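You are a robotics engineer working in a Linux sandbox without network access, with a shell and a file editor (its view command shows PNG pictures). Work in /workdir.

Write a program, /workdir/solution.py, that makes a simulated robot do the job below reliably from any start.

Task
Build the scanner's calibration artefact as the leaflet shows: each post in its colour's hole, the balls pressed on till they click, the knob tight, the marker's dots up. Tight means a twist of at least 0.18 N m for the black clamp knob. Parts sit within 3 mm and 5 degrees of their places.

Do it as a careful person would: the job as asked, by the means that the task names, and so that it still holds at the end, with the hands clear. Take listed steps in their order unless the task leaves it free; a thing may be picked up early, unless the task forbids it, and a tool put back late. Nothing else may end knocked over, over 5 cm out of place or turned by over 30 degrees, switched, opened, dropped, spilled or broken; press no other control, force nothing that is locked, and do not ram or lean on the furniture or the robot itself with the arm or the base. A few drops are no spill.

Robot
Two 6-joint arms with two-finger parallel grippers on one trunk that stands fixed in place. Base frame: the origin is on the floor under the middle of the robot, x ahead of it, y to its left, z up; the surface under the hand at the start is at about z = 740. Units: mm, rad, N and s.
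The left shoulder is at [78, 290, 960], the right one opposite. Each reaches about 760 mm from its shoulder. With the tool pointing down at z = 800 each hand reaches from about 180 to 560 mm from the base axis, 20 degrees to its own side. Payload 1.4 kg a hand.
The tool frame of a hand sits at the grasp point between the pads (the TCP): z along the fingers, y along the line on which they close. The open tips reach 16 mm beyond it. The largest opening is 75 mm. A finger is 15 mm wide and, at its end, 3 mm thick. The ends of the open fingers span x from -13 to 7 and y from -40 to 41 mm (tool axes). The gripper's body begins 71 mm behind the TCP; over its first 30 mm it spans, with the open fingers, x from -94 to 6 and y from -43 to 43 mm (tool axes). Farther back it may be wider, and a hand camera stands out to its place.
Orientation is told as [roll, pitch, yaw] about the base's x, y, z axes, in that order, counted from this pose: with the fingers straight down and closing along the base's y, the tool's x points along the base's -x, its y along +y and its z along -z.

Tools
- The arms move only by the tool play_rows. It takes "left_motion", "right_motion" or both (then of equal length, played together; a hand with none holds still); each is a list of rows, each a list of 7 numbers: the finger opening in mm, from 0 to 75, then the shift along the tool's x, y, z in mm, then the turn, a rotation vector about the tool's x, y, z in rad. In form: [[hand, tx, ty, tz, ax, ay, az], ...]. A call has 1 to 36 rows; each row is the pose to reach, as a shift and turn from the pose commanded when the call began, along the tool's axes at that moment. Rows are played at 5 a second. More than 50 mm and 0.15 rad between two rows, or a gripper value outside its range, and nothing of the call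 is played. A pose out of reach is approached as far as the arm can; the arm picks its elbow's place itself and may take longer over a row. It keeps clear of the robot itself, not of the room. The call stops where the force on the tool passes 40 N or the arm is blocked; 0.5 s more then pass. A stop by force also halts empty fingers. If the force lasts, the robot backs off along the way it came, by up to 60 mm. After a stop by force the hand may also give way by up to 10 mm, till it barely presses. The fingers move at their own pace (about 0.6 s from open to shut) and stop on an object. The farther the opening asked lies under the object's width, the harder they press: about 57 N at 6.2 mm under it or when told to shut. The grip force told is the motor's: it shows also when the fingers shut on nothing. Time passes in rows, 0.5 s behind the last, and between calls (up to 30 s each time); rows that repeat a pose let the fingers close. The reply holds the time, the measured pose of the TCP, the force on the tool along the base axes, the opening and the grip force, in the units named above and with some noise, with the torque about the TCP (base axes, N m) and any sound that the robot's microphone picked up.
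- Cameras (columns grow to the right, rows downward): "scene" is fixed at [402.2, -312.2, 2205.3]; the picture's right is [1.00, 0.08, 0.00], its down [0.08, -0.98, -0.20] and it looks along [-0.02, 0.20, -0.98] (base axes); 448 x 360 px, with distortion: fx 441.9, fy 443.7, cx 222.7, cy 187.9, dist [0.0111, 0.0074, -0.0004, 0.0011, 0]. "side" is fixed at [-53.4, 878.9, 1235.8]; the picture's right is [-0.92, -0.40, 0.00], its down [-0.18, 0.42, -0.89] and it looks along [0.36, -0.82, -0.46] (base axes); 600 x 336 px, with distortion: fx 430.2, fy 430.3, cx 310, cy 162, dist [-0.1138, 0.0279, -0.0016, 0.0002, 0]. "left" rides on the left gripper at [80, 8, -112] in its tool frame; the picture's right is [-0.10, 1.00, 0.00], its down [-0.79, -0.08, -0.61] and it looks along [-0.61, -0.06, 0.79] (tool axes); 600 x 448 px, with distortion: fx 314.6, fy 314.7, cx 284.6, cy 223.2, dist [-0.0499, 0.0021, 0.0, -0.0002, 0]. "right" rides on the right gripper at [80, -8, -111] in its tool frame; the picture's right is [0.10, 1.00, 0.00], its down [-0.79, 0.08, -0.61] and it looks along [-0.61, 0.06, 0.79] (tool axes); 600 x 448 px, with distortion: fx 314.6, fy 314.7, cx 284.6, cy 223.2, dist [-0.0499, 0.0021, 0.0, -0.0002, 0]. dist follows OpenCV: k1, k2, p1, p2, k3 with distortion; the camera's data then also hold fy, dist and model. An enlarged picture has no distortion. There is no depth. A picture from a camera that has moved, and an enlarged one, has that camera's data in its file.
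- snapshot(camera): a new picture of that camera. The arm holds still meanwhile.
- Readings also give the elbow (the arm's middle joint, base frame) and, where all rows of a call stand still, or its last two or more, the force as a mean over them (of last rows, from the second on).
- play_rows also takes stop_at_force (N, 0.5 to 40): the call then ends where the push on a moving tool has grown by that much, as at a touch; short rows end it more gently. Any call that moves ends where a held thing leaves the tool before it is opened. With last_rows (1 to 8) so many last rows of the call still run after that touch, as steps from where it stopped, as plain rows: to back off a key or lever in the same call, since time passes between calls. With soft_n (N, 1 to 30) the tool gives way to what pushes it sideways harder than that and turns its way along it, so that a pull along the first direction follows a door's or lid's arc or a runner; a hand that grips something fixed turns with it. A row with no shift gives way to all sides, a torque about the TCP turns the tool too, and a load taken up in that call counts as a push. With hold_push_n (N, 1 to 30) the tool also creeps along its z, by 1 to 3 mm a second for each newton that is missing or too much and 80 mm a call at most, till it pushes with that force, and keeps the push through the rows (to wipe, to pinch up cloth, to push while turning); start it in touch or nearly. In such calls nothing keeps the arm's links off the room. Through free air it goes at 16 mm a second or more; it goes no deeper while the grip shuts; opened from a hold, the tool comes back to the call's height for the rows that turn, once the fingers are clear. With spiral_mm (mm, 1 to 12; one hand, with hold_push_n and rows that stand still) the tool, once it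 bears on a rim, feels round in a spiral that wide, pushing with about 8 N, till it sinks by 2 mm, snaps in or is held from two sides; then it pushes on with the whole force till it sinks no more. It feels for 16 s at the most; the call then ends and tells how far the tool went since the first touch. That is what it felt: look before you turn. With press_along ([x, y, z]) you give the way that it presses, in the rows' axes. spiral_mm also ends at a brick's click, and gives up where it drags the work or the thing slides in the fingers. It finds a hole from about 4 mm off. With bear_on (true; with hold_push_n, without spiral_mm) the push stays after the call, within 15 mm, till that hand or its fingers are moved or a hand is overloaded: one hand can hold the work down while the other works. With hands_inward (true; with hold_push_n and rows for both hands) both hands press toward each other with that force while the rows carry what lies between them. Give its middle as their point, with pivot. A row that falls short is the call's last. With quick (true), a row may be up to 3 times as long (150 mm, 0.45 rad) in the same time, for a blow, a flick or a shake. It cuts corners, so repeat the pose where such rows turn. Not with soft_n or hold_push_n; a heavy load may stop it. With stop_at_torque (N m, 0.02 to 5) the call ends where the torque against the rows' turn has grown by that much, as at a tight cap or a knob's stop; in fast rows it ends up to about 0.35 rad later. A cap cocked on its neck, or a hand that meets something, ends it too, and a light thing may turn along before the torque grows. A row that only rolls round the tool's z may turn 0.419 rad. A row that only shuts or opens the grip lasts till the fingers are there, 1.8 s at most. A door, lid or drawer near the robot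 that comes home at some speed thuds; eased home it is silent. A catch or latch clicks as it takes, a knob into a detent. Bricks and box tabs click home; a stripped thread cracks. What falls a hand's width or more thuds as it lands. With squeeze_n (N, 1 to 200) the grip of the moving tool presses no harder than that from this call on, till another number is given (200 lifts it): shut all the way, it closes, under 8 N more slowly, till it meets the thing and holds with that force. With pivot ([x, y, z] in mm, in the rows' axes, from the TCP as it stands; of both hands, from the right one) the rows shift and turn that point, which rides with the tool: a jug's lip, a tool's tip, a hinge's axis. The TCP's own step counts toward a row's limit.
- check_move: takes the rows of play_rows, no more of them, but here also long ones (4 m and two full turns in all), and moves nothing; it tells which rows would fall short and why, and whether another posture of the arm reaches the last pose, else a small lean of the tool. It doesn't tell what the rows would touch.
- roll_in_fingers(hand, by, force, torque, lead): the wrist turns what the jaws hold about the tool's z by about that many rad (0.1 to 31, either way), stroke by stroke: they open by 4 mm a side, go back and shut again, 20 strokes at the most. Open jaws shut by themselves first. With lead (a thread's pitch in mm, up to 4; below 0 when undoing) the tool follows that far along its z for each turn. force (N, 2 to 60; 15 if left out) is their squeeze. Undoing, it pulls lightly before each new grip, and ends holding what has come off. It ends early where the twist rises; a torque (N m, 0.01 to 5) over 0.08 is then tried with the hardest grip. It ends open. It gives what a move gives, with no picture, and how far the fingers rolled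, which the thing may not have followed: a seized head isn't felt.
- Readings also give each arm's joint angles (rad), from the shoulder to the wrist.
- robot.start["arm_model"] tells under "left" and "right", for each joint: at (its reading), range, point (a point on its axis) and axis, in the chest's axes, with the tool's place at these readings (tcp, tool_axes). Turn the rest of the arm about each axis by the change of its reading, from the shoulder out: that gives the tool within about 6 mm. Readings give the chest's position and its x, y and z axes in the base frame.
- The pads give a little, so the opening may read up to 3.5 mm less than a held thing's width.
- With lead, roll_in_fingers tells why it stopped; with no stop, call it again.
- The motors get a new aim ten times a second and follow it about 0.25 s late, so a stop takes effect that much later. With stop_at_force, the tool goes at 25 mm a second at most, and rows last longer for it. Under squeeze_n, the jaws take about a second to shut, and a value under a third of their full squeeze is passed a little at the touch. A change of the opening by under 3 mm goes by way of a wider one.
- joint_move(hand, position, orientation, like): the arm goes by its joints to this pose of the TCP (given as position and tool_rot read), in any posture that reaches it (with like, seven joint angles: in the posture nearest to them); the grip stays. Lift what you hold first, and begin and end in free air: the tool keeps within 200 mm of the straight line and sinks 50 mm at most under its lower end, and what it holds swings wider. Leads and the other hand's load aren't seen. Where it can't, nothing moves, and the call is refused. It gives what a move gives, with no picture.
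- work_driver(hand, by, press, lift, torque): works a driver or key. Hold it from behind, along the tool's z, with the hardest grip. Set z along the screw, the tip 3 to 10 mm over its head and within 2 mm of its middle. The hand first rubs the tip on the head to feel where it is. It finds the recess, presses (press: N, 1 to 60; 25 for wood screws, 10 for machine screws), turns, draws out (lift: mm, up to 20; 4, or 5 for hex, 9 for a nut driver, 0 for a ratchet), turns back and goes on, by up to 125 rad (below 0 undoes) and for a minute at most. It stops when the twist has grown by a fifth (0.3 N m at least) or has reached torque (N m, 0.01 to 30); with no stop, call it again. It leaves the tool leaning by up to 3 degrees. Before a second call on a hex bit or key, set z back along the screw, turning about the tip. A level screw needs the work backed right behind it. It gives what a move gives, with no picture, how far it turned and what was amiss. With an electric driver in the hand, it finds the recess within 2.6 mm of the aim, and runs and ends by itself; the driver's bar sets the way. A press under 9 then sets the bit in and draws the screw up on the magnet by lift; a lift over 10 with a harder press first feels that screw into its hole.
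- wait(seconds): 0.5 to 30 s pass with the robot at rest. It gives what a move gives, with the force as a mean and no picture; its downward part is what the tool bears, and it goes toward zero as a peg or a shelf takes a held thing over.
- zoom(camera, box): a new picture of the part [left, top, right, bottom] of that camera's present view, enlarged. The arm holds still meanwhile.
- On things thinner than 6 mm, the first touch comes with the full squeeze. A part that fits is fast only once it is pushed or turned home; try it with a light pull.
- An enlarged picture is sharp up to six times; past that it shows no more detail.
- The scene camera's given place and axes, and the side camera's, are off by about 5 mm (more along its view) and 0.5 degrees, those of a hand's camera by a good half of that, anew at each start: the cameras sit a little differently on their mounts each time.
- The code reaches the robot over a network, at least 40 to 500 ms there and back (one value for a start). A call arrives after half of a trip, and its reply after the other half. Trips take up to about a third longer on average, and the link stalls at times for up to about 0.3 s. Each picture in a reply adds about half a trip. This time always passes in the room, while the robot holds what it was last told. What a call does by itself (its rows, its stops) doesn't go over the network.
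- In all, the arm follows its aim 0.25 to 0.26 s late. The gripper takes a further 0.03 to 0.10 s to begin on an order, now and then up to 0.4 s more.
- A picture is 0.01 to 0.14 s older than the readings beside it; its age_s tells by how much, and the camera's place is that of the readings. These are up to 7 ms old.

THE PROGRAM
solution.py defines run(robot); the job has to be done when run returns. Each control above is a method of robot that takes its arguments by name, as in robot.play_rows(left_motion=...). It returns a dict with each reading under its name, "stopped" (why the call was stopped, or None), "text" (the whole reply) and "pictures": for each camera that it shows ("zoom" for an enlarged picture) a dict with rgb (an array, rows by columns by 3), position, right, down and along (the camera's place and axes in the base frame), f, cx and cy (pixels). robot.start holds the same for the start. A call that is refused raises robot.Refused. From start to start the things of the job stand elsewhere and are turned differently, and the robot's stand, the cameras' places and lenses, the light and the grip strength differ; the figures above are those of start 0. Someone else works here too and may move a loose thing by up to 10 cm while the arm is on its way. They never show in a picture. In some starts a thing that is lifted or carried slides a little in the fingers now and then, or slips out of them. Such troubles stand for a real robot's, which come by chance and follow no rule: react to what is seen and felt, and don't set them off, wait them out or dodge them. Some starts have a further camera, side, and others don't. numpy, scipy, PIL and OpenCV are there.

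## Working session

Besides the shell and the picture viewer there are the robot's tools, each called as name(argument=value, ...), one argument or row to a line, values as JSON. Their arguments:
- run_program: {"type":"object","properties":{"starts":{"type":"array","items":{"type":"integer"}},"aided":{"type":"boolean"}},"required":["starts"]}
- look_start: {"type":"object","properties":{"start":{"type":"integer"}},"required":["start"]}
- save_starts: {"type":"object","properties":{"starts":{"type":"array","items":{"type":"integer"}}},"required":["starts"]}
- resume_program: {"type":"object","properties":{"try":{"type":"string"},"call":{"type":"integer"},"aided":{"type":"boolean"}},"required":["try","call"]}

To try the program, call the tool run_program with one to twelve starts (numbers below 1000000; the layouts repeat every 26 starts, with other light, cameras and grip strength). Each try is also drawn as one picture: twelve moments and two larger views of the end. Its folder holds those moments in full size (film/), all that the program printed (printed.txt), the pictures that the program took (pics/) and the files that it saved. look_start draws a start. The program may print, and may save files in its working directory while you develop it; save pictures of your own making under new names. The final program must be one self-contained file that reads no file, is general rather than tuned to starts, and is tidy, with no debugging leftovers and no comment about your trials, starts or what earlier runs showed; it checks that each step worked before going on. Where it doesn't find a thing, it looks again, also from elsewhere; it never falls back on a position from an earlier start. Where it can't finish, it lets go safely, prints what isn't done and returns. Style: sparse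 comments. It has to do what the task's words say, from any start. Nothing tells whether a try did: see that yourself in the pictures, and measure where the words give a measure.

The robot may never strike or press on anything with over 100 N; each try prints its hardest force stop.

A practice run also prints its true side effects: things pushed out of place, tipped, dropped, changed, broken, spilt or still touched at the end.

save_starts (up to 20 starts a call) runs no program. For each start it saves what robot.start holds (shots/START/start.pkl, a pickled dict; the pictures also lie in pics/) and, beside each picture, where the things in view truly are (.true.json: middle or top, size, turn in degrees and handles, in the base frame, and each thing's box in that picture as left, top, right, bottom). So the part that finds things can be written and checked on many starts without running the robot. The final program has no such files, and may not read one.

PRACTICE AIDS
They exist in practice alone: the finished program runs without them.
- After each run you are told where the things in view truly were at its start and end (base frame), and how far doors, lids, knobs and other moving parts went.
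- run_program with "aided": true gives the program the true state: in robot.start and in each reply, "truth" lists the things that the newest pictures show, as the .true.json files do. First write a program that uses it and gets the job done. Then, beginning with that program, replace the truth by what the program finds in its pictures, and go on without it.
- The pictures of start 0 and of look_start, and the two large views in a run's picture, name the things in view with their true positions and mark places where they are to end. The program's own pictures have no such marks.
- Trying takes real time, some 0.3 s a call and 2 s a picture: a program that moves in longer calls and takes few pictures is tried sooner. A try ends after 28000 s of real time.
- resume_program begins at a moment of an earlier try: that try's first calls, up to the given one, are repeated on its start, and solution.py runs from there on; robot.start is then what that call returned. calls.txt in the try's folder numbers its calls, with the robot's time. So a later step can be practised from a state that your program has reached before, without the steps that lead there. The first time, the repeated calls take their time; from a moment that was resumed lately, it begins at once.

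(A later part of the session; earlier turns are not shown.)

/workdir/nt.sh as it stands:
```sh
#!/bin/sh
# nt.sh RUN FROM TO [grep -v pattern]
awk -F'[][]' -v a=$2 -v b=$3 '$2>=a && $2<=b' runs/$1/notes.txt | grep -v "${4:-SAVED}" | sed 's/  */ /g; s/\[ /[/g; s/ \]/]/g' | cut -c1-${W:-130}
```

run_program(
  starts=[0,1,2,3,4,5,9,10,13,14,18,19],
  aided=true,
)

```text
start 0: the program ran to its end; ended at 2209 s after 985 calls; force stops 0; side effects: none; picture: runs/026_start0/film.png
truly, at the start (base frame, mm): artefact base middle [386.0, 62.0, 775.0], turned -94.0 degrees; long post middle [440.0, 364.0, 796.0], turned -84.0 degrees; medium post middle [432.0, 439.0, 785.0], turned -84.0 degrees; short post middle [223.0, 191.0, 766.0], turned -167.0 degrees; medium post middle [449.0, 290.0, 785.0], turned -84.0 degrees; short post middle [327.0, 467.0, 774.0], turned -66.0 degrees; large step block middle [233.0, 290.0, 754.0], turned -177.0 degrees; medium step block middle [200.0, 42.0, 746.0], turned -179.0 degrees; small step block middle [526.0, -32.0, 746.0], turned 35.0 degrees; dot marker block middle [316.0, -246.0, 759.0], turned 48.0 degrees; reference ball middle [243.0, -312.0, 766.0], turned -28.0 degrees; reference ball middle [197.0, -41.0, 758.0], turned 32.0 degrees; reference ball middle [481.0, -424.0, 758.0], turned -63.0 degrees; reference ball middle [417.0, -293.0, 766.0], turned -23.0 degrees; reference ball middle [435.0, -109.0, 758.0], turned -29.0 degrees; black clamp knob middle [212.0, 139.0, 752.0], turned -172.0 degrees
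truly, at the end (base frame, mm): artefact base middle [386.0, 62.0, 775.0], turned -94.0 degrees; long post middle [438.0, 366.0, 796.0], turned -84.0 degrees; medium post middle [431.0, 441.0, 785.0], turned -84.0 degrees; short post middle [223.0, 191.0, 766.0], turned -167.0 degrees; medium post middle [445.0, 291.0, 785.0], turned -85.0 degrees; short post middle [404.0, 717.0, 748.0], turned -100.0 degrees; large step block middle [422.0, -2.0, 768.0], turned -94.0 degrees; medium step block middle [422.0, -2.0, 780.0], turned 86.0 degrees; small step block middle [421.0, -3.0, 792.0], turned 86.0 degrees; dot marker block middle [444.0, 74.0, 784.0], turned 66.0 degrees; reference ball middle [243.0, -312.0, 766.0], turned -28.0 degrees; reference ball middle [197.0, -41.0, 758.0], turned 32.0 degrees; reference ball middle [481.0, -424.0, 758.0], turned -63.0 degrees; reference ball middle [417.0, -293.0, 766.0], turned -23.0 degrees; reference ball middle [435.0, -109.0, 758.0], turned -29.0 degrees; black clamp knob middle [423.0, 9.0, 810.0], turned -123.0 degrees
0:65 1:193 2:44 3:205 4:FAILED(StepCap) CAPPED after 4

start 1: the program ran to its end; ended at 2318 s after 1375 calls; force stops 1, the hardest at 40 N; side effects: ca ball3 is still touched; picture: runs/026_start1/film.png
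truly, at the start (base frame, mm): artefact base middle [349.0, -60.0, 775.0], turned -97.0 degrees; long post middle [486.0, 278.0, 796.0], turned -90.0 degrees; medium post middle [486.0, 353.0, 785.0], turned -90.0 degrees; short post middle [395.0, 324.0, 774.0], turned 38.0 degrees; medium post middle [486.0, 203.0, 785.0], turned -90.0 degrees; short post middle [269.0, 203.0, 774.0], turned -47.0 degrees; large step block middle [291.0, 366.0, 754.0], turned 88.0 degrees; medium step block middle [548.0, 224.0, 753.0], turned 112.0 degrees; small step block middle [543.0, -9.0, 746.0], turned 172.0 degrees; dot marker block middle [359.0, -414.0, 759.0], turned -93.0 degrees; reference ball middle [390.0, -315.0, 766.0], turned 156.0 degrees; reference ball middle [238.0, -337.0, 758.0], turned 26.0 degrees; reference ball middle [530.0, -158.0, 755.0], turned 59.0 degrees; reference ball middle [582.0, -336.0, 758.0], turned 101.0 degrees; reference ball middle [644.0, -349.0, 758.0], turned -6.0 degrees; black clamp knob middle [402.0, 103.0, 752.0], turned 173.0 degrees
truly, at the end (base frame, mm): artefact base middle [349.0, -60.0, 775.0], turned -97.0 degrees; long post middle [412.0, 26.0, 797.0], turned -126.0 degrees; medium post middle [308.0, 38.0, 786.0], turned -142.0 degrees; short post middle [356.0, -3.0, 775.0], turned 5.0 degrees; medium post middle [403.0, -44.0, 786.0], turned -114.0 degrees; short post middle [299.0, -42.0, 775.0], turned -41.0 degrees; large step block middle [381.0, -126.0, 768.0], turned 83.0 degrees; medium step block middle [381.0, -126.0, 780.0], turned 83.0 degrees; small step block middle [493.0, -73.0, 746.0], turned -150.0 degrees; dot marker block middle [302.0, -116.0, 773.0], turned -97.0 degrees; reference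 ball middle [356.0, -3.0, 810.0], turned -148.0 degrees; reference ball middle [238.0, -337.0, 758.0], turned 26.0 degrees; reference ball middle [530.0, -158.0, 755.0], turned 59.0 degrees; reference ball middle [305.0, -36.0, 836.0], turned 151.0 degrees; reference ball middle [644.0, -349.0, 758.0], turned -6.0 degrees; black clamp knob middle [402.0, 103.0, 752.0], turned 173.0 degrees
0:97 1:73 2:FAILED(StepCap) 4:184 5:46 6:33 7:97 8:46 9:37 10:FAILED(StepCap) CAPPED after 8

start 2: the program ran to its end; ended at 2421 s after 1500 calls; force stops 4, the hardest at 57 N; side effects: ca post2 is still touched; picture: runs/026_start2/film.png
truly, at the start (base frame, mm): artefact base middle [464.0, 17.0, 775.0], turned -1.0 degrees; long post middle [482.0, 305.0, 796.0], turned -90.0 degrees; medium post middle [482.0, 380.0, 785.0], turned -90.0 degrees; short post middle [588.0, 198.0, 766.0], turned 112.0 degrees; medium post middle [482.0, 230.0, 785.0], turned -90.0 degrees; short post middle [453.0, 242.0, 774.0], turned 92.0 degrees; large step block middle [314.0, 250.0, 754.0], turned -164.0 degrees; medium step block middle [237.0, 377.0, 750.0], turned -84.0 degrees; small step block middle [287.0, -109.0, 746.0], turned -140.0 degrees; dot marker block middle [295.0, -374.0, 759.0], turned -100.0 degrees; reference ball middle [597.0, -202.0, 758.0], turned 138.0 degrees; reference ball middle [573.0, -134.0, 758.0], turned -105.0 degrees; reference ball middle [576.0, -275.0, 758.0], turned -6.0 degrees; reference ball middle [463.0, -99.0, 754.0], turned -26.0 degrees; reference ball middle [402.0, -332.0, 766.0], turned -38.0 degrees; black clamp knob middle [569.0, 305.0, 752.0], turned -32.0 degrees
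truly, at the end (base frame, mm): artefact base middle [464.0, 17.0, 775.0], turned -1.0 degrees; long post middle [481.0, 310.0, 796.0], turned -89.0 degrees; medium post middle [480.0, 385.0, 785.0], turned -89.0 degrees; short post middle [455.0, -39.0, 799.0], turned 112.0 degrees; medium post middle [482.0, 235.0, 785.0], turned -89.0 degrees; short post middle [407.0, 18.0, 775.0], turned 55.0 degrees; large step block middle [526.0, 55.0, 768.0], turned 179.0 degrees; medium step block middle [425.0, -117.0, 746.0], turned -28.0 degrees; small step block middle [287.0, -109.0, 746.0], turned -140.0 degrees; dot marker block middle [281.0, 49.0, 751.0], turned 60.0 degrees; reference ball middle [597.0, -202.0, 758.0], turned 138.0 degrees; reference ball middle [573.0, -134.0, 758.0], turned -105.0 degrees; reference ball middle [576.0, -275.0, 758.0], turned -6.0 degrees; reference ball middle [467.0, -95.0, 754.0], turned -20.0 degrees; reference ball middle [402.0, -332.0, 766.0], turned -38.0 degrees; black clamp knob middle [569.0, 305.0, 752.0], turned -32.0 degrees
0:273 1:FAILED(StepCap) 4:FAILED(StepCap) 5:205 CAPPED after 2

start 3: the program ran to its end; ended at 2049 s after 1086 calls; force stops 0; side effects: ca post3 is still touched; picture: runs/026_start3/film.png
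truly, at the start (base frame, mm): artefact base middle [425.0, -23.0, 775.0], turned -90.0 degrees; long post middle [441.0, 277.0, 796.0], turned -88.0 degrees; medium post middle [438.0, 352.0, 785.0], turned -88.0 degrees; short post middle [186.0, 206.0, 766.0], turned 76.0 degrees; medium post middle [444.0, 202.0, 785.0], turned -88.0 degrees; short post middle [590.0, 349.0, 766.0], turned 77.0 degrees; large step block middle [525.0, 273.0, 751.0], turned 20.0 degrees; medium step block middle [215.0, 74.0, 746.0], turned 151.0 degrees; small step block middle [289.0, -484.0, 746.0], turned 149.0 degrees; dot marker block middle [217.0, -104.0, 751.0], turned 169.0 degrees; reference ball middle [388.0, -250.0, 766.0], turned 174.0 degrees; reference ball middle [562.0, -432.0, 758.0], turned 8.0 degrees; reference ball middle [317.0, -241.0, 766.0], turned 73.0 degrees; reference ball middle [370.0, -166.0, 755.0], turned -44.0 degrees; reference ball middle [271.0, -18.0, 758.0], turned 175.0 degrees; black clamp knob middle [415.0, 460.0, 752.0], turned 38.0 degrees
truly, at the end (base frame, mm): artefact base middle [425.0, -23.0, 775.0], turned -90.0 degrees; long post middle [441.0, 277.0, 796.0], turned -88.0 degrees; medium post middle [438.0, 352.0, 785.0], turned -88.0 degrees; medium post middle [473.0, -5.0, 832.0], turned -110.0 degrees; short post middle [425.0, 34.0, 775.0], turned 32.0 degrees; large step block middle [465.0, -85.0, 768.0], turned -90.0 degrees; medium step block middle [465.0, -85.0, 780.0], turned -90.0 degrees; small step block middle [465.0, -85.0, 792.0], turned -90.0 degrees; dot marker block middle [386.0, -85.0, 773.0], turned -90.0 degrees; reference ball middle [388.0, -250.0, 766.0], turned 174.0 degrees; reference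 ball middle [562.0, -432.0, 758.0], turned 8.0 degrees; reference ball middle [317.0, -241.0, 766.0], turned 73.0 degrees; reference ball middle [370.0, -166.0, 755.0], turned -44.0 degrees; reference ball middle [271.0, -18.0, 758.0], turned 175.0 degrees; black clamp knob middle [465.0, -73.0, 816.0], turned -22.0 degrees; leaflet middle [695.0, 16.0, 873.0], turned -89.0 degrees
0:70 1:52 2:53 3:FAILED(StepCap) 4:123 5:75 6:FAILED(StepCap) CAPPED after 5

start 4: the program ran to its end; ended at 2187 s after 1500 calls; force stops 0; side effects: ca ball2 is still touched; picture: runs/026_start4/film.png
truly, at the start (base frame, mm): artefact base middle [480.0, -47.0, 775.0], turned -89.0 degrees; long post middle [494.0, 286.0, 796.0], turned -89.0 degrees; medium post middle [492.0, 361.0, 785.0], turned -89.0 degrees; short post middle [229.0, 191.0, 766.0], turned 177.0 degrees; medium post middle [496.0, 211.0, 785.0], turned -89.0 degrees; short post middle [509.0, 106.0, 766.0], turned -135.0 degrees; large step block middle [265.0, 363.0, 754.0], turned 104.0 degrees; medium step block middle [285.0, -10.0, 746.0], turned 85.0 degrees; small step block middle [248.0, -312.0, 753.0], turned 179.0 degrees; dot marker block middle [251.0, -139.0, 751.0], turned 7.0 degrees; reference ball middle [565.0, -266.0, 758.0], turned 76.0 degrees; reference ball middle [437.0, -285.0, 766.0], turned -25.0 degrees; reference ball middle [383.0, -335.0, 766.0], turned 0.0 degrees; reference ball middle [428.0, -419.0, 766.0], turned -105.0 degrees; reference ball middle [569.0, -448.0, 758.0], turned 51.0 degrees; black clamp knob middle [541.0, 216.0, 760.0], turned -100.0 degrees
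truly, at the end (base frame, mm): artefact base middle [480.0, -47.0, 775.0], turned -89.0 degrees; long post middle [530.0, 46.0, 797.0], turned -117.0 degrees; medium post middle [426.0, 44.0, 786.0], turned -132.0 degrees; short post middle [428.0, -37.0, 775.0], turned -140.0 degrees; medium post middle [531.0, -25.0, 786.0], turned -105.0 degrees; short post middle [479.0, 9.0, 775.0], turned -150.0 degrees; large step block middle [521.0, -109.0, 768.0], turned 91.0 degrees; medium step block middle [521.0, -108.0, 780.0], turned 91.0 degrees; small step block middle [521.0, -109.0, 792.0], turned 91.0 degrees; dot marker block middle [441.0, -110.0, 773.0], turned -89.0 degrees; reference ball middle [428.0, -36.0, 810.0], turned 106.0 degrees; reference ball middle [437.0, -285.0, 766.0], turned -25.0 degrees; reference ball middle [429.0, 46.0, 854.0], turned 46.0 degrees; reference ball middle [532.0, -25.0, 832.0], turned -58.0 degrees; reference ball middle [479.0, 10.0, 810.0], turned 97.0 degrees; black clamp knob middle [328.0, -237.0, 760.0], turned -161.0 degrees
0:140 1:118 2:64 3:FAILED(StepCap) 4:57 5:122 6:127 7:150 8:76 9:61 10:67 11:50 12:71 CAPPED after 12

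start 5: the program ran to its end; ended at 2484 s after 1324 calls; force stops 3, the hardest at 40 N; side effects: none; picture: runs/026_start5/film.png
truly, at the start (base frame, mm): artefact base middle [426.0, 20.0, 775.0], turned -81.0 degrees; long post middle [482.0, 305.0, 796.0], turned -90.0 degrees; medium post middle [482.0, 380.0, 785.0], turned -90.0 degrees; short post middle [585.0, 174.0, 766.0], turned 163.0 degrees; medium post middle [482.0, 230.0, 785.0], turned -90.0 degrees; short post middle [631.0, 365.0, 766.0], turned 25.0 degrees; large step block middle [260.0, 198.0, 754.0], turned 152.0 degrees; medium step block middle [250.0, -130.0, 746.0], turned -81.0 degrees; small step block middle [501.0, -183.0, 754.0], turned -136.0 degrees; dot marker block middle [335.0, -486.0, 751.0], turned 22.0 degrees; reference ball middle [242.0, 89.0, 758.0], turned -33.0 degrees; reference ball middle [565.0, -76.0, 758.0], turned -104.0 degrees; reference ball middle [221.0, -266.0, 758.0], turned -145.0 degrees; reference ball middle [328.0, -152.0, 758.0], turned 97.0 degrees; reference ball middle [467.0, -299.0, 766.0], turned -26.0 degrees; black clamp knob middle [344.0, 472.0, 752.0], turned 62.0 degrees
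truly, at the end (base frame, mm): artefact base middle [426.0, 20.0, 775.0], turned -81.0 degrees; long post middle [462.0, 120.0, 797.0], turned -111.0 degrees; medium post middle [473.0, 50.0, 786.0], turned -138.0 degrees; short post middle [416.0, 77.0, 775.0], turned 143.0 degrees; medium post middle [360.0, 103.0, 786.0], turned -126.0 degrees; short post middle [373.0, 23.0, 775.0], turned -9.0 degrees; large step block middle [476.0, -34.0, 768.0], turned 99.0 degrees; medium step block middle [476.0, -34.0, 780.0], turned -80.0 degrees; small step block middle [476.0, -34.0, 792.0], turned -80.0 degrees; dot marker block middle [397.0, -48.0, 773.0], turned -171.0 degrees; reference ball middle [242.0, 89.0, 758.0], turned -33.0 degrees; reference ball middle [565.0, -76.0, 758.0], turned -104.0 degrees; reference ball middle [221.0, -266.0, 758.0], turned -145.0 degrees; reference ball middle [416.0, 77.0, 810.0], turned 122.0 degrees; reference ball middle [373.0, 23.0, 810.0], turned 29.0 degrees; black clamp knob middle [474.0, -23.0, 810.0], turned -42.0 degrees
0:154 1:66 2:53 3:164 4:321 5:89 6:50 7:83 8:68 9:52 10:75 11:111 CAPPED after 12

start 9: the program ran to its end; ended at 2482 s after 1477 calls; force stops 3, the hardest at 40 N; side effects: none; picture: runs/026_start9/film.png
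truly, at the start (base frame, mm): artefact base middle [551.0, 61.0, 775.0], turned -97.0 degrees; long post middle [552.0, 339.0, 796.0], turned -92.0 degrees; medium post middle [555.0, 414.0, 785.0], turned -92.0 degrees; short post middle [479.0, 246.0, 774.0], turned 71.0 degrees; medium post middle [550.0, 265.0, 785.0], turned -92.0 degrees; short post middle [444.0, 229.0, 774.0], turned -144.0 degrees; large step block middle [350.0, 238.0, 754.0], turned 79.0 degrees; medium step block middle [470.0, 550.0, 746.0], turned -11.0 degrees; small step block middle [372.0, -86.0, 746.0], turned -40.0 degrees; dot marker block middle [546.0, -431.0, 751.0], turned 36.0 degrees; reference ball middle [566.0, -226.0, 766.0], turned -147.0 degrees; reference ball middle [368.0, -220.0, 766.0], turned -81.0 degrees; reference ball middle [661.0, -357.0, 758.0], turned 163.0 degrees; reference ball middle [494.0, -100.0, 758.0], turned 97.0 degrees; reference ball middle [314.0, -466.0, 754.0], turned -27.0 degrees; black clamp knob middle [299.0, 36.0, 752.0], turned 19.0 degrees
truly, at the end (base frame, mm): artefact base middle [551.0, 61.0, 775.0], turned -97.0 degrees; long post middle [437.0, 193.0, 788.0], turned -99.0 degrees; medium post middle [510.0, 158.0, 786.0], turned -111.0 degrees; short post middle [558.0, 117.0, 775.0], turned 65.0 degrees; medium post middle [605.0, 76.0, 786.0], turned -115.0 degrees; short post middle [501.0, 79.0, 775.0], turned -167.0 degrees; large step block middle [584.0, -6.0, 768.0], turned 83.0 degrees; medium step block middle [312.0, 170.0, 746.0], turned 61.0 degrees; small step block middle [372.0, -86.0, 746.0], turned -40.0 degrees; dot marker block middle [504.0, 4.0, 773.0], turned -97.0 degrees; reference ball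 middle [566.0, -226.0, 766.0], turned -147.0 degrees; reference ball middle [368.0, -220.0, 766.0], turned -81.0 degrees; reference ball middle [661.0, -357.0, 758.0], turned 163.0 degrees; reference ball middle [494.0, -100.0, 758.0], turned 97.0 degrees; reference ball middle [314.0, -466.0, 754.0], turned -27.0 degrees; black clamp knob middle [294.0, 34.0, 752.0], turned 23.0 degrees
0:82 1:FAILED(StepCap) 4:128 5:117 6:84 7:130 8:52 9:FAILED(StepCap) CAPPED after 6

start 10: the program ran to its end; ended at 1741 s after 630 calls; force stops 0; side effects: none; picture: runs/026_start10/film.png
truly, at the start (base frame, mm): artefact base middle [420.0, -121.0, 775.0], turned -17.0 degrees; long post middle [482.0, 205.0, 796.0], turned -90.0 degrees; medium post middle [482.0, 280.0, 785.0], turned -90.0 degrees; short post middle [517.0, 205.0, 774.0], turned 5.0 degrees; medium post middle [482.0, 130.0, 785.0], turned -90.0 degrees; short post middle [322.0, 51.0, 766.0], turned 0.0 degrees; large step block middle [239.0, 255.0, 751.0], turned -79.0 degrees; medium step block middle [348.0, 273.0, 754.0], turned -98.0 degrees; small step block middle [598.0, -327.0, 746.0], turned -148.0 degrees; dot marker block middle [379.0, -272.0, 757.0], turned 15.0 degrees; reference ball middle [299.0, -585.0, 758.0], turned 73.0 degrees; reference ball middle [657.0, -529.0, 758.0], turned -160.0 degrees; reference ball middle [482.0, -367.0, 766.0], turned -169.0 degrees; reference ball middle [262.0, -199.0, 755.0], turned 20.0 degrees; reference ball middle [241.0, -471.0, 758.0], turned -106.0 degrees; black clamp knob middle [556.0, 57.0, 752.0], turned 90.0 degrees
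truly, at the end (base frame, mm): artefact base middle [420.0, -121.0, 775.0], turned -17.0 degrees; long post middle [476.0, 209.0, 796.0], turned -92.0 degrees; medium post middle [481.0, 280.0, 785.0], turned -90.0 degrees; short post middle [516.0, 205.0, 774.0], turned 5.0 degrees; medium post middle [482.0, 130.0, 785.0], turned -90.0 degrees; short post middle [366.0, -105.0, 775.0], turned -17.0 degrees; large step block middle [491.0, -101.0, 768.0], turned 163.0 degrees; medium step block middle [348.0, 273.0, 754.0], turned -98.0 degrees; small step block middle [598.0, -327.0, 746.0], turned -148.0 degrees; dot marker block middle [468.0, -178.0, 773.0], turned -107.0 degrees; reference ball middle [299.0, -585.0, 758.0], turned 73.0 degrees; reference ball middle [657.0, -529.0, 758.0], turned -160.0 degrees; reference ball middle [482.0, -367.0, 766.0], turned -169.0 degrees; reference ball middle [262.0, -199.0, 755.0], turned 20.0 degrees; reference ball middle [241.0, -471.0, 758.0], turned -106.0 degrees; black clamp knob middle [556.0, 57.0, 752.0], turned 90.0 degrees
0:109 1:FAILED(StepCap) 4:52 5:45 CAPPED after 3

start 13: the program ran to its end; ended at 2147 s after 1324 calls; force stops 0; side effects: ca ball3 is still touched; picture: runs/026_start13/film.png
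truly, at the start (base frame, mm): artefact base middle [461.0, 26.0, 775.0], turned -76.0 degrees; long post middle [484.0, 307.0, 796.0], turned -89.0 degrees; medium post middle [482.0, 382.0, 785.0], turned -89.0 degrees; short post middle [426.0, 410.0, 774.0], turned 119.0 degrees; medium post middle [486.0, 232.0, 785.0], turned -89.0 degrees; short post middle [468.0, 340.0, 774.0], turned -112.0 degrees; large step block middle [556.0, 444.0, 751.0], turned 165.0 degrees; medium step block middle [324.0, 399.0, 754.0], turned -19.0 degrees; small step block middle [338.0, -349.0, 754.0], turned -61.0 degrees; dot marker block middle [269.0, -58.0, 751.0], turned -16.0 degrees; reference ball middle [294.0, -129.0, 758.0], turned 73.0 degrees; reference ball middle [447.0, -418.0, 766.0], turned -151.0 degrees; reference ball middle [417.0, -148.0, 758.0], turned -127.0 degrees; reference ball middle [604.0, -190.0, 758.0], turned -30.0 degrees; reference ball middle [534.0, -392.0, 766.0], turned 124.0 degrees; black clamp knob middle [399.0, 354.0, 760.0], turned 130.0 degrees
truly, at the end (base frame, mm): artefact base middle [461.0, 26.0, 775.0], turned -76.0 degrees; long post middle [489.0, 127.0, 797.0], turned -104.0 degrees; medium post middle [388.0, 102.0, 786.0], turned -113.0 degrees; short post middle [447.0, 81.0, 775.0], turned 72.0 degrees; medium post middle [506.0, 60.0, 786.0], turned -106.0 degrees; short post middle [408.0, 24.0, 775.0], turned 157.0 degrees; large step block middle [515.0, -24.0, 768.0], turned 104.0 degrees; medium step block middle [515.0, -24.0, 780.0], turned -76.0 degrees; small step block middle [515.0, -24.0, 792.0], turned 105.0 degrees; dot marker block middle [437.0, -44.0, 773.0], turned -76.0 degrees; reference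 ball middle [447.0, 82.0, 810.0], turned 102.0 degrees; reference ball middle [408.0, 24.0, 810.0], turned -91.0 degrees; reference ball middle [506.0, 59.0, 832.0], turned -112.0 degrees; reference ball middle [489.0, 127.0, 854.0], turned -1.0 degrees; reference ball middle [388.0, 102.0, 832.0], turned -177.0 degrees; black clamp knob middle [512.0, -13.0, 815.0], turned 170.0 degrees
0:83 1:48 2:81 3:FAILED(StepCap) 4:49 5:65 6:93 7:155 8:97 9:64 10:44 11:41 12:50 13:51 CAPPED after 13

start 14: the program ran to its end; ended at 2227 s after 945 calls; force stops 0; side effects: ca post2 is still touched; ca post2 does not stay where it was left; picture: runs/026_start14/film.png
truly, at the start (base frame, mm): artefact base middle [507.0, -66.0, 775.0], turned -97.0 degrees; long post middle [532.0, 205.0, 796.0], turned -90.0 degrees; medium post middle [532.0, 280.0, 785.0], turned -90.0 degrees; short post middle [649.0, 7.0, 766.0], turned -24.0 degrees; medium post middle [532.0, 130.0, 785.0], turned -90.0 degrees; short post middle [419.0, 380.0, 748.0], turned -1.0 degrees; large step block middle [340.0, 337.0, 753.0], turned 55.0 degrees; medium step block middle [347.0, 12.0, 746.0], turned 153.0 degrees; small step block middle [553.0, -367.0, 754.0], turned 77.0 degrees; dot marker block middle [314.0, -177.0, 751.0], turned 59.0 degrees; reference ball middle [544.0, -469.0, 766.0], turned 93.0 degrees; reference ball middle [446.0, -487.0, 766.0], turned -106.0 degrees; reference ball middle [595.0, -249.0, 758.0], turned -16.0 degrees; reference ball middle [640.0, -53.0, 758.0], turned 158.0 degrees; reference ball middle [451.0, -320.0, 766.0], turned 62.0 degrees; black clamp knob middle [524.0, 357.0, 752.0], turned 135.0 degrees
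truly, at the end (base frame, mm): artefact base middle [507.0, -66.0, 775.0], turned -97.0 degrees; long post middle [531.0, 206.0, 796.0], turned -90.0 degrees; medium post middle [531.0, 281.0, 785.0], turned -90.0 degrees; short post middle [340.0, -130.0, 767.0], turned 22.0 degrees; medium post middle [532.0, 131.0, 785.0], turned -90.0 degrees; short post middle [419.0, 380.0, 748.0], turned -1.0 degrees; large step block middle [539.0, -133.0, 768.0], turned -97.0 degrees; medium step block middle [539.0, -133.0, 780.0], turned -97.0 degrees; small step block middle [539.0, -132.0, 792.0], turned 85.0 degrees; dot marker block middle [388.0, -310.0, 759.0], turned -90.0 degrees; reference ball middle [544.0, -469.0, 766.0], turned 93.0 degrees; reference ball middle [446.0, -487.0, 766.0], turned -106.0 degrees; reference ball middle [595.0, -249.0, 758.0], turned -16.0 degrees; reference ball middle [640.0, -53.0, 758.0], turned 158.0 degrees; reference ball middle [451.0, -320.0, 766.0], turned 62.0 degrees; black clamp knob middle [541.0, -121.0, 810.0], turned 62.0 degrees
0:87 1:53 2:56 3:324 4:FAILED(StepCap) CAPPED after 4

start 18: the program ran to its end; ended at 1983 s after 944 calls; force stops 0; side effects: none; picture: runs/026_start18/film.png
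truly, at the start (base frame, mm): artefact base middle [337.0, 50.0, 775.0], turned 180.0 degrees; long post middle [478.0, 304.0, 796.0], turned -88.0 degrees; medium post middle [475.0, 379.0, 785.0], turned -88.0 degrees; short post middle [577.0, 302.0, 766.0], turned -41.0 degrees; medium post middle [481.0, 229.0, 785.0], turned -88.0 degrees; short post middle [514.0, 478.0, 748.0], turned -180.0 degrees; large step block middle [306.0, 451.0, 751.0], turned 31.0 degrees; medium step block middle [560.0, 209.0, 751.0], turned 176.0 degrees; small step block middle [344.0, -88.0, 746.0], turned -83.0 degrees; dot marker block middle [323.0, -191.0, 758.0], turned 3.0 degrees; reference ball middle [268.0, -115.0, 758.0], turned -146.0 degrees; reference ball middle [228.0, -305.0, 758.0], turned -159.0 degrees; reference ball middle [463.0, -389.0, 766.0], turned -71.0 degrees; reference ball middle [301.0, -290.0, 766.0], turned 61.0 degrees; reference ball middle [577.0, -53.0, 758.0], turned 144.0 degrees; black clamp knob middle [518.0, 304.0, 760.0], turned 13.0 degrees
truly, at the end (base frame, mm): artefact base middle [337.0, 50.0, 775.0], turned 180.0 degrees; long post middle [478.0, 304.0, 796.0], turned -88.0 degrees; medium post middle [475.0, 379.0, 785.0], turned -88.0 degrees; short post middle [394.0, 50.0, 775.0], turned -162.0 degrees; medium post middle [481.0, 229.0, 785.0], turned -88.0 degrees; short post middle [518.0, 471.0, 748.0], turned -180.0 degrees; large step block middle [275.0, 10.0, 768.0], turned -1.0 degrees; medium step block middle [510.0, 161.0, 746.0], turned -179.0 degrees; small step block middle [344.0, -88.0, 746.0], turned -83.0 degrees; dot marker block middle [427.0, 16.0, 773.0], turned -57.0 degrees; reference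 ball middle [268.0, -115.0, 758.0], turned -146.0 degrees; reference ball middle [228.0, -305.0, 758.0], turned -159.0 degrees; reference ball middle [465.0, -390.0, 766.0], turned -71.0 degrees; reference ball middle [304.0, -290.0, 766.0], turned 60.0 degrees; reference ball middle [577.0, -53.0, 758.0], turned 144.0 degrees; black clamp knob middle [518.0, 304.0, 760.0], turned 13.0 degrees
0:47 1:FAILED(StepCap) 4:FAILED(StepCap) 5:160 CAPPED after 2

start 19: the program ran to its end; ended at 2386 s after 1144 calls; force stops 0; side effects: ca post2 is still touched; picture: runs/026_start19/film.png
truly, at the start (base frame, mm): artefact base middle [531.0, -6.0, 775.0], turned 93.0 degrees; long post middle [544.0, 311.0, 796.0], turned -91.0 degrees; medium post middle [545.0, 386.0, 785.0], turned -91.0 degrees; short post middle [592.0, 325.0, 774.0], turned -43.0 degrees; medium post middle [542.0, 236.0, 785.0], turned -91.0 degrees; short post middle [304.0, 28.0, 766.0], turned -160.0 degrees; large step block middle [351.0, 468.0, 751.0], turned 141.0 degrees; medium step block middle [271.0, 307.0, 746.0], turned 90.0 degrees; small step block middle [377.0, -491.0, 746.0], turned 158.0 degrees; dot marker block middle [566.0, -394.0, 759.0], turned -15.0 degrees; reference ball middle [433.0, -206.0, 766.0], turned 24.0 degrees; reference ball middle [322.0, -142.0, 758.0], turned 172.0 degrees; reference ball middle [342.0, -303.0, 766.0], turned 87.0 degrees; reference ball middle [669.0, -237.0, 758.0], turned -88.0 degrees; reference ball middle [389.0, -118.0, 758.0], turned 102.0 degrees; black clamp knob middle [442.0, 308.0, 760.0], turned -127.0 degrees
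truly, at the end (base frame, mm): artefact base middle [531.0, -6.0, 775.0], turned 93.0 degrees; long post middle [544.0, 311.0, 796.0], turned -91.0 degrees; medium post middle [545.0, 386.0, 785.0], turned -91.0 degrees; short post middle [584.0, -16.0, 793.0], turned -29.0 degrees; medium post middle [542.0, 236.0, 785.0], turned -91.0 degrees; short post middle [534.0, -63.0, 775.0], turned 173.0 degrees; large step block middle [488.0, 54.0, 768.0], turned -87.0 degrees; medium step block middle [294.0, 307.0, 762.0], turned 90.0 degrees; small step block middle [377.0, -491.0, 746.0], turned 158.0 degrees; reference ball middle [433.0, -206.0, 766.0], turned 23.0 degrees; reference ball middle [322.0, -142.0, 758.0], turned 172.0 degrees; reference ball middle [342.0, -303.0, 766.0], turned 87.0 degrees; reference ball middle [669.0, -237.0, 758.0], turned -88.0 degrees; reference ball middle [389.0, -118.0, 758.0], turned 102.0 degrees; black clamp knob middle [443.0, 308.0, 760.0], turned -127.0 degrees; leaflet middle [780.0, 28.0, 873.0], turned -91.0 degrees
0:70 1:FAILED(StepCap) 4:FAILED(StepCap) 5:85 CAPPED after 2
```

```bash
cd /workdir; cat runs/026_*/notes.txt | grep TROUBLE | sed 's/^\[[0-9]*\] TROUBLE //; s/) \[.*/)/' | sort | uniq -c | sort -rn; cat runs/026_*/notes.txt | grep -E "reply|QDIFF|SHORT" | sed 's/^\[[0-9]*\] *//; s/[-0-9.]\+/N/g; s/  */ /g; s/left\|right/H/' | cut -c1-150 | sort | uniq -c | sort -rn | head -20; for r in runs/026_*; do echo $r $(grep STEP $r/notes.txt | awk '{print $1 $(NF-1)}' | tail -n 12); done
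```

```text
     39 Lost('no grip takes the orange block to its place')
     20 Trouble('the fingers missed the marker')
     12 Trouble('the fingers missed the red post')
      9 Trouble('the fingers missed the ball')
      8 Trouble('the orange block is far from its place')
      8 Lost('the red post is not between the fingers')
      7 Trouble('the green block is far from its place')
      6 Trouble('the ball is far from its place')
      6 Trouble('the arm fell short')
      6 Lost('the base is not where it was')
      5 Trouble('the red post is far from its place')
      5 Lost('the marker is not between the fingers')
      4 Lost('the ball is not where it was')
      3 Lost('the red post is not where it was')
      3 Lost('the orange block is not between the fingers')
      3 Lost('the orange block has slipped out')
      2 Trouble('the marker is far from its place')
      2 Trouble('the fingers missed the green block')
      2 Trouble('stopped in row 11 (left hand): the held thing left the tool; the commanded pose is now the measured one')
      2 Lost('the yellow post is not between the fingers')
      2 Lost('the marker is not where it was')
      1 Trouble('the yellow post is not home')
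      1 Trouble('the marker does not go in')
      1 Trouble('the knob does not go in')
      1 Trouble('the fingers missed the orange block')
      1 Trouble('the blue post is far from its place')
      1 Trouble('stopped in row 22 (left hand): the force on the tool passed its limit at 40 N (the readings are from after the stop); the commanded pose is now the measured one')
      1 Trouble('stopped in row 21 (left hand): the force on the tool passed its limit at 44 N (the readings are from after the stop); the commanded pose is now the measured one')
      1 Trouble('stopped in row 20 (left hand): the force on the tool passed its limit at 57 N (the readings are from after the stop); the commanded pose is now the measured one')
      1 Trouble('stopped in row 2 (right hand): the force on the tool passed its limit at 40 N (the readings are from after the stop); the commanded pose is now the measured one')
      1 Lost('the marker has slipped out')
      1 Lost('the grey block is not between the fingers')
      1 Lost('the ball has left its place')
      1 Lost('no grip takes the red post to its place')
     34 QDIFF [ N N N N N N]
     22 QDIFF [N N N N N N]
     11 reply play_rows heard: snap
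     10 reply play_rows stopped in row N (H hand): the force on the tool passed its limit at N N (the readings are from after the stop); the commanded pose is
      7 QDIFF [ N N N N N N ]
      6 reply play_rows stopped in row N (H hand): the torque grew by the amount asked; the commanded pose is now the measured one
      5 SHORT [ N N N N N N] N
      4 reply play_rows stopped in row N (H hand): the held thing left the tool; the commanded pose is now the measured one
      4 reply play_rows H hand out of reach, approached as far as the arm can: row N (row N: joint N at its end (N is at the shoulder); short by N mm and N ra
      4 QDIFF [N N N N N N ]
      3 reply play_rows stopped in row N (H hand): the arm was blocked; the commanded pose is now the measured one
      3 reply play_rows H hand out of reach, approached as far as the arm can: row N (row N: the arm would meet the robot's body; short by N mm and N rad)
      2 reply play_rows H hand out of reach, approached as far as the arm can: row N (row N: the arm can't take that pose from this posture; short by N mm and
      1 SHORT [N N N N N N] N
runs/026_start0 [27]4.40 [92]6.60 [285]15.70 [329]17.40 [534]28.10 [879]51.60
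runs/026_start1 [28]4.70 [125]9.30 [198]11.50 [541]23.50 [725]29.40 [771]30.80 [804]31.80 [901]35.00 [947]36.40 [984]37.50 [1329]53.30
runs/026_start10 [28]4.00 [137]8.30 [472]47.10 [524]48.80 [569]50.40
runs/026_start13 [240]12.60 [575]24.10 [624]25.80 [689]28.20 [782]31.30 [937]38.00 [1034]43.50 [1098]45.70 [1142]47.20 [1183]48.80 [1233]50.70 [1284]52.50
runs/026_start14 [31]4.90 [118]8.50 [171]10.60 [227]12.70 [551]27.20 [894]50.90
runs/026_start18 [31]4.50 [78]6.10 [413]35.80 [757]47.90 [917]52.80
runs/026_start19 [30]4.90 [100]7.60 [435]32.30 [777]43.30 [862]45.90
runs/026_start2 [30]4.80 [303]12.70 [648]24.80 [989]35.30 [1194]41.00
runs/026_start3 [31]4.60 [101]7.10 [153]8.90 [206]10.60 [540]21.00 [663]26.70 [738]29.40 [1073]54.10
runs/026_start4 [285]13.10 [349]15.30 [691]26.80 [748]28.80 [870]32.40 [997]36.60 [1147]41.30 [1223]43.70 [1284]45.70 [1351]47.90 [1401]49.80 [1472]52.20
runs/026_start5 [185]10.00 [251]12.30 [304]14.40 [468]24.30 [789]35.10 [878]37.90 [928]39.50 [1011]42.40 [1079]44.80 [1131]46.50 [1206]49.60 [1317]54.30
runs/026_start9 [31]4.80 [113]8.10 [458]22.70 [586]26.80 [703]30.50 [787]32.80 [917]37.00 [969]38.70 [1314]48.70
```

```bash
cd /workdir && W=140 ./nt.sh 026_start13 240 575 | head -120
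```

```text
[240] base 0.68 [3.99 -1.32 0.97 0.3 -0.47 0.02]
[240] PLACED 0.76 [-0.31 -0.31 -0.14 -0.19 0.35 -0.14]
[240] STEP 3 knob 12.60 min
[240] plan knob 1.00 2.69 left True (array([400., 347., 762.]), 24)
[242] CREPT [-0.43 -0.33 -0.06]
[242] sight knob 0.37 [-7.89 6.69 0.01] [-0.39 0.79 -0.02]
[242] plan knob 1.00 2.37 left True (array([393., 354., 761.]), 23)
[244] sight knob 0.44 [1.94 -0.42 -0.08] [1.02 -0.15 -0.89]
[248] sight knob 0.31 [-0.08 -1.22 0.2] [0.48 0.91 0.11]
[254] shut 24.90 [-0.83 1.65 0.6 0.04 -1.29 0.45]
[256] held 0.49 [3.43 1.14 1.69 0.85 -0.71 0.]
[259] CREPT [0.37 -0.48 -0.08]
[259] held 0.52 [0.09 0.01 -0.07 -0.24 0.23 -0.]
[260] base 0.60 [-1.69 3.87 -0.01 -0.1 -0.47 0.29]
[260] aim [5.3 2.84 -24.09] [-0.54 0.72 4.42 -6.01 -0.1 -0.56]
[269] CREPT [0.75 -0.15 -0.1]
[269] held 0.48 [-0.15 -0.08 0.11 -0.02 -0.03 0.]
[270] base 0.56 [1.65 -1.35 1.27 -0.22 0.01 -0.03]
[270] aim [-6.48 -3.71 -6.93] [0.42 1.24 -1.16 1.36 -0.6 0.78]
[275] CREPT [0.78 -0.14 0.2]
[275] held 0.48 [0.23 0.03 -0.13 -0.03 -0.05 0.]
[276] base 0.58 [0.04 2.01 -0.17 0.03 -0.26 -0.04]
[276] aim [-1.79 4.55 -16.53] [-0.26 1.19 1.22 -1.19 -0. -0.26]
[280] CREPT [0.39 0.29 0.02]
[280] held 0.49 [-0.12 -0.04 0.07 0.01 -0.04 0.]
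[281] base 0.56 [-0.47 -0.24 -0.07 -0.29 0.1 -0.07]
[281] aim [-4.17 1.38 -11.13] [-0.19 1.51 -0.77 0.96 -0.87 0.23]
[285] CREPT [0.95 -0.13 0.03]
[285] held 0.51 [-0.02 0. 0.02 -0.01 0.03 -0.]
[286] base 0.57 [1.11 -0.39 -0.17 -0.2 -0.12 -0.18]
[286] aim [-3.91 1.19 -11.27] [-0.19 1.39 -0.47 0.61 -0.87 0.23]
[289] CREPT [0.77 -0.49 -0.12]
[289] held 0.50 [0.04 0.01 -0.03 0.01 0.04 -0.]
[290] base 0.57 [0.27 0.38 -0.31 -0.1 -0.05 -0.06]
[290] aim [-3.09 3. -11.36] [-0.23 1.26 -0.17 0.42 -0.46 -0.01]
[292] pecked [-0.04 -1.19 -0.52]
[293] CREPT [0.71 0.07 0.11]
[293] held 0.43 [-0.12 0.04 0.05 0.04 -0.03 0.]
[294] base 0.54 [0.57 0.34 0.4 -0.16 0.06 -0.12]
[294] touch -0.90 0.50 0.00 [0.38 -0.75 11.1]
[296] held 0.42 [-0.95 -0.23 0.57 -0.18 0.06 -0.]
[297] base 0.54 [0.9 0.61 1.17 -0.1 0.01 -0.07]
[297] aim [0.04 0.49 -2.81] [-0.16 1.01 -1.45 1.16 -0.33 -0.01]
[302] CREPT [0.57 -0.26 -0.39]
[302] held 0.47 [0.08 -0.02 -0.02 -0.03 -0.03 0.]
[303] base 0.58 [1.01 0.84 0.69 -0.02 -0.31 -0.12]
[303] aim [-3.64 2.31 -13.83] [-0.19 0.79 1.39 -1.09 -0.6 0.09]
[308] CREPT [0.5 -0.34 0.02]
[308] held 0.51 [-0.13 0.01 0.07 0.01 0.04 -0.]
[309] base 0.55 [0.92 -0.47 -0.27 -0.23 -0.02 -0.14]
[309] aim [-3.06 0.97 -8.81] [-0.17 0.96 -0.1 0.24 -0.73 0.18]
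[312] CREPT [0.6 -0.08 -0.14]
[312] held 0.52 [0.07 0.02 -0.06 0.01 0.01 -0.]
[313] CREPT [0.33 -0.39 0.09]
[313] base 0.48 [0.03 -0.13 0.2 0.03 0.03 -0.06]
[313] aim [-3.01 2.98 -8.42] [-0.17 0.6 0.51 -0.02 -0.28 -0.03]
[315] CREPT [0.57 -0.45 0.14]
[315] held 0.52 [0. -0. -0. 0.05 -0.01 0.]
[316] base 0.55 [0.64 0.27 -0.25 -0.08 0.01 -0.08]
[316] aim [-1.58 2.07 -8.62] [-0.23 0.87 0.09 -0.07 -0.44 -0.03]
[317] pecked [-1.08 -0.68 0.14]
[318] CREPT [0.96 -0.08 -0.21]
[318] held 0.41 [0.08 0.02 -0.12 -0.06 0.19 -0.]
[319] base 0.55 [0.78 0.33 0.11 -0.22 0.04 -0.16]
[319] touch -0.38 0.51 -1.23 [-0.31 -0.46 11.62]
[321] CREPT [0.6 -0.21 0.06]
[321] held 0.41 [-0.36 -0.08 0.17 -0.06 0.13 -0.]
[322] base 0.54 [0.93 0.45 1.03 0.01 -0. -0.1]
[322] aim [0.55 0.1 -0.8] [-0.19 -0.25 0.74 -0.8 -0.44 -0.01]
[333] CREPT [1.05 -0.18 -0.16]
[333] held 0.50 [-0.13 -0.03 0.17 0.08 -0.24 0.]
[334] base 0.55 [0.76 0.19 -0.21 -0.09 0.04 -0.11]
[334] aim [-2.6 2.12 -7.49] [-0.27 0.6 0.31 0.03 -0.71 0.05]
[338] CREPT [0.71 -0.36 -0.1]
[338] held 0.47 [0.06 0.01 -0.05 0.01 0.01 -0.]
[339] base 0.55 [-0.3 0.45 -0.17 -0.14 0.12 0.]
[339] aim [-2.24 1.94 -7.46] [-0.28 0.55 0.43 -0.18 -0.71 0.04]
[341] CREPT [0.52 -0.04 0.01]
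[341] held 0.47 [-0.01 0. -0. 0. 0.02 -0.]
[342] base 0.55 [0.29 0.47 -0.21 -0.2 0.03 -0.08]
[342] aim [-1.31 1.4 -7.39] [-0.32 0.69 0.21 -0.23 -0.81 0.04]
[343] pecked [-0.6 -0.37 0.99]
[344] CREPT [0.86 -0.08 0.11]
[344] held 0.42 [-0.12 -0.04 0.08 0.01 -0.02 0.]
[345] base 0.54 [0.45 0.74 0.39 -0.26 0.07 -0.06]
[345] touch 0.67 0.51 -1.75 [-0.21 -0.3 12.67]
[347] CREPT [0.56 -0.31 -0.01]
[347] held 0.42 [0.59 0.13 -0.31 -0.04 -0.1 0.]
[348] base 0.54 [0.37 1. 1.1 -0.09 0. 0.02]
[348] aim [0.45 0.58 -1.49] [-0.32 0.32 -0.32 0.18 -0.7 -0.02]
[354] CREPT [0.75 -0.18 0.18]
[354] held 0.49 [0.06 0.01 -0.04 0.02 0.03 -0.]
[355] base 0.55 [1.02 -0.39 -0.18 -0.2 -0.05 -0.12]
[355] aim [-2.9 0.37 -8.07] [-0.29 0.74 0.19 -0.07 -1.2 0.25]
[358] CREPT [0.98 -0.3 -0.13]
[358] held 0.51 [0.09 0.02 -0.08 0.04 -0.01 0.]
[359] base 0.55 [0.59 0.73 -0.21 -0.18 -0.05 -0.09]
[359] aim [-2.03 1.8 -8.08] [-0.36 0.76 0.17 -0.04 -0.93 0.06]
[360] pecked [0.61 -0.75 1.29]
[361] CREPT [0.67 0.06 0.08]
[361] held 0.43 [-0.17 -0.05 0.13 0.03 -0.05 0.]
[362] base 0.54 [0.62 0.22 0.4 -0.36 -0.02 -0.11]
[362] touch 1.10 0.50 -0.83 [1.41 -0.69 13.1]
[364] CREPT [0.88 -0.52 -0.02]
[364] held 0.35 [-3.19 -0.8 3.2 0.32 -2.87 0.02]
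[365] base 0.55 [0.8 0.55 0.93 -0.1 -0.08 0.02]
[365] aim [-0.17 0.26 -6.64] [-0.22 5.26 -9.26 7.41 -0.61 0.08]
[372] CREPT [0.62 -0.22 -0.13]
[372] held 0.38 [0.03 0.17 -0.09 0.06 -0.04 -0.]
[373] base 0.60 [0.44 0.66 -0.05 -0.02 -0.37 -0.2]
[373] aim [-4.8 3.65 -21.12] [-0.17 1.78 0.95 -0.67 -0.44 0.03]
[380] CREPT [0.64 -0.45 0.19]
[380] held 0.39 [0.43 -0.01 -0.43 -0.18 0.35 0.]
[381] base 0.57 [-0.11 1.34 0.76 -0.01 -0.22 -0.06]
[381] aim [-3. 3.14 -10.19] [-0.11 0.26 1.62 -0.98 -0.09 -0.07]
[389] CREPT [0.6 -0.08 -0.09]
[389] held 0.36 [0.33 0.03 -0.28 -0.08 0.1 0.]
[390] base 0.56 [0.02 -0.73 -0.64 -0.21 -0.02 -0.19]
[390] aim [-3.56 0.76 -7.69] [-0.04 0.45 0.69 -0.27 -0.49 0.18]
[396] CREPT [0.57 -0.55 -0.4]
```

```bash
cd /workdir && for r in runs/026_*; do echo "== $r"; grep -B3 -E "TROUBLE.*(missed|between)" $r/notes.txt | grep -E "shut|TROUBLE" | sed 's/  */ /g; s/Trouble(.the fingers //; s/) \[.*//' | paste -sd' ' | sed 's/\[[0-9]*\] TROUBLE//g' | cut -c1-700; done
```

```text
== runs/026_start0
 Lost('the orange block is not between the fingers'  Lost('the orange block is not between the fingers' [573] shut 62.70 [-1.9 6.3 13.52 1.53 -0.13 -0.23]  missed the marker' [590] shut 62.10 [-1.34 3.91 12.88 3.73 0.21 1.44]  missed the marker' [607] shut 62.00 [-1.21 4.56 7.86 1.64 -0.33 0.24]  missed the marker' [624] shut 61.90 [-1.46 5.51 13.05 2.86 -0.47 1.49]  missed the marker' [667] shut 62.40 [-2.62 -5.95 14.47 -0.51 -1.18 -1.12]  missed the marker' [708] shut 62.20 [-4.33 6.57 8.78 1.61 -1.48 2.1 ]  missed the marker' [895] shut 33.90 [10.05 1.28 -6.39 1.23 -3.11 -0.6 ]  missed the red post' [913] shut 33.60 [ 9.5 -4.51 -4.81 0.39 -1.91 -0.83]  missed the red post' [929] shut 34.0
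== runs/026_start1
 Lost('the grey block is not between the fingers' [216] shut 51.90 [ 9.3 6.09 -5.28 1.5 -4.03 -1.82]  missed the green block' [234] shut 44.00 [ 6.05 3.28 -11.37 2.14 -3.42 -1.83]  missed the green block' [655] shut 62.00 [13.31 6.21 5.97 1.52 1.02 -1.32]  missed the marker'
== runs/026_start10
 Lost('the red post is not between the fingers'  Lost('the red post is not between the fingers'
== runs/026_start13
 Lost('the yellow post is not between the fingers'  Lost('the yellow post is not between the fingers'
== runs/026_start14
[566] shut 62.10 [ 3.93 -10.05 -19.22 -8.94 -7.46 -1.18]  missed the marker'  Lost('the marker is not between the fingers' [612] shut 61.80 [-11.41 -13.32 -15.78 -14.03 -6.85 10.32]  missed the marker' [632] shut 61.80 [-12.41 -11.86 -20.23 -12.86 -6.7 9.81]  missed the marker' [652] shut 61.50 [ -8.93 -3.89 -22.48 -11.48 -5. 9.24]  missed the marker' [674] shut 61.70 [ -9.52 -11.3 -6.96 -11.61 -3.87 8.52]  missed the marker' [696] shut 61.80 [-11.4 -5.81 -14.94 -12.24 -4.76 13.03]  missed the marker' [716] shut 62.10 [ 9.92 -11.52 5.66 -2.98 -4.3 -3.88]  missed the marker'  Lost('the marker is not between the fingers'  Lost('the marker is not between the fingers'  Lost('the red post is not 
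== runs/026_start18
[429] shut 61.90 [12.14 -6.39 5.83 0.74 -0.24 0.45]  missed the marker'  Lost('the marker is not between the fingers' [770] shut 34.30 [ 4.13 0.31 9.46 -0.34 1.34 0.94]  missed the red post' [935] shut 30.50 [ -9.42 -16.57 -20.82 -2.39 -1.02 0.23]  missed the red post'
== runs/026_start19
 Lost('the orange block is not between the fingers'
== runs/026_start2
[435] shut 61.90 [-4.69 5.67 -5.72 2.16 0.02 -2.11]  missed the orange block' [1212] shut 34.30 [-5.26 6.06 -3.63 0.41 0.54 -2.32]  missed the red post' [1301] shut 33.40 [-19.71 0.02 -17.6 0.09 0.19 0.57]  missed the red post' [1319] shut 33.70 [-16.13 -3.11 -8.76 -0.08 0.55 0.3 ]  missed the red post' [1335] shut 33.40 [-15.41 3.64 -9. -0.72 -0.43 0.18]  missed the red post'
== runs/026_start3
 Lost('the marker is not between the fingers'  Lost('the red post is not between the fingers'  Lost('the red post is not between the fingers'  Lost('the red post is not between the fingers'  Lost('the red post is not between the fingers'  Lost('the red post is not between the fingers'
== runs/026_start4

== runs/026_start5
[486] shut 61.80 [-20.51 23.36 -8.33 7.41 4.64 -3.99]  missed the marker' [506] shut 61.70 [-26.12 -11.76 -7.5 -2.83 9.16 -1.17]  missed the marker' [526] shut 62.00 [-32.85 -5.86 -3.37 0.26 8.07 -2.08]  missed the marker' [546] shut 61.70 [-3.99 29.75 -6.86 7.25 -0.05 -3.45]  missed the marker' [568] shut 62.00 [-26.01 -0.27 -28.63 1.31 8.41 -1.66]  missed the marker' [1153] shut 50.00 [ -1.4 -3.55 -10.39 0.1 0.5 0.1 ]  missed the ball' [1227] shut 50.10 [-2.74 0.02 -8.55 0.19 0.21 -0.08]  missed the ball'
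== runs/026_start9
[1332] shut 49.80 [-8.26 -0.42 -6.24 -0.15 -1.31 -0.07]  missed the ball' [1354] shut 49.80 [-6.36 -1.42 -6.13 0.5 -0.8 -0.51]  missed the ball' [1376] shut 49.90 [-8.6 0.41 -6.86 -0.41 -1.08 0.13]  missed the ball' [1400] shut 49.80 [-7.45 -1.88 -5.98 -0.57 -1.25 0.14]  missed the ball' [1420] shut 50.00 [-3.87 -1.93 -7.15 0.03 -0.64 -0.15]  missed the ball' [1443] shut 49.60 [-5.33 -1.82 -6.25 -0.34 -0.15 0.25]  missed the ball' [1467] shut 49.70 [-3.67 -1.59 -8.65 0.07 0.08 -0.2 ]  missed the ball'
```

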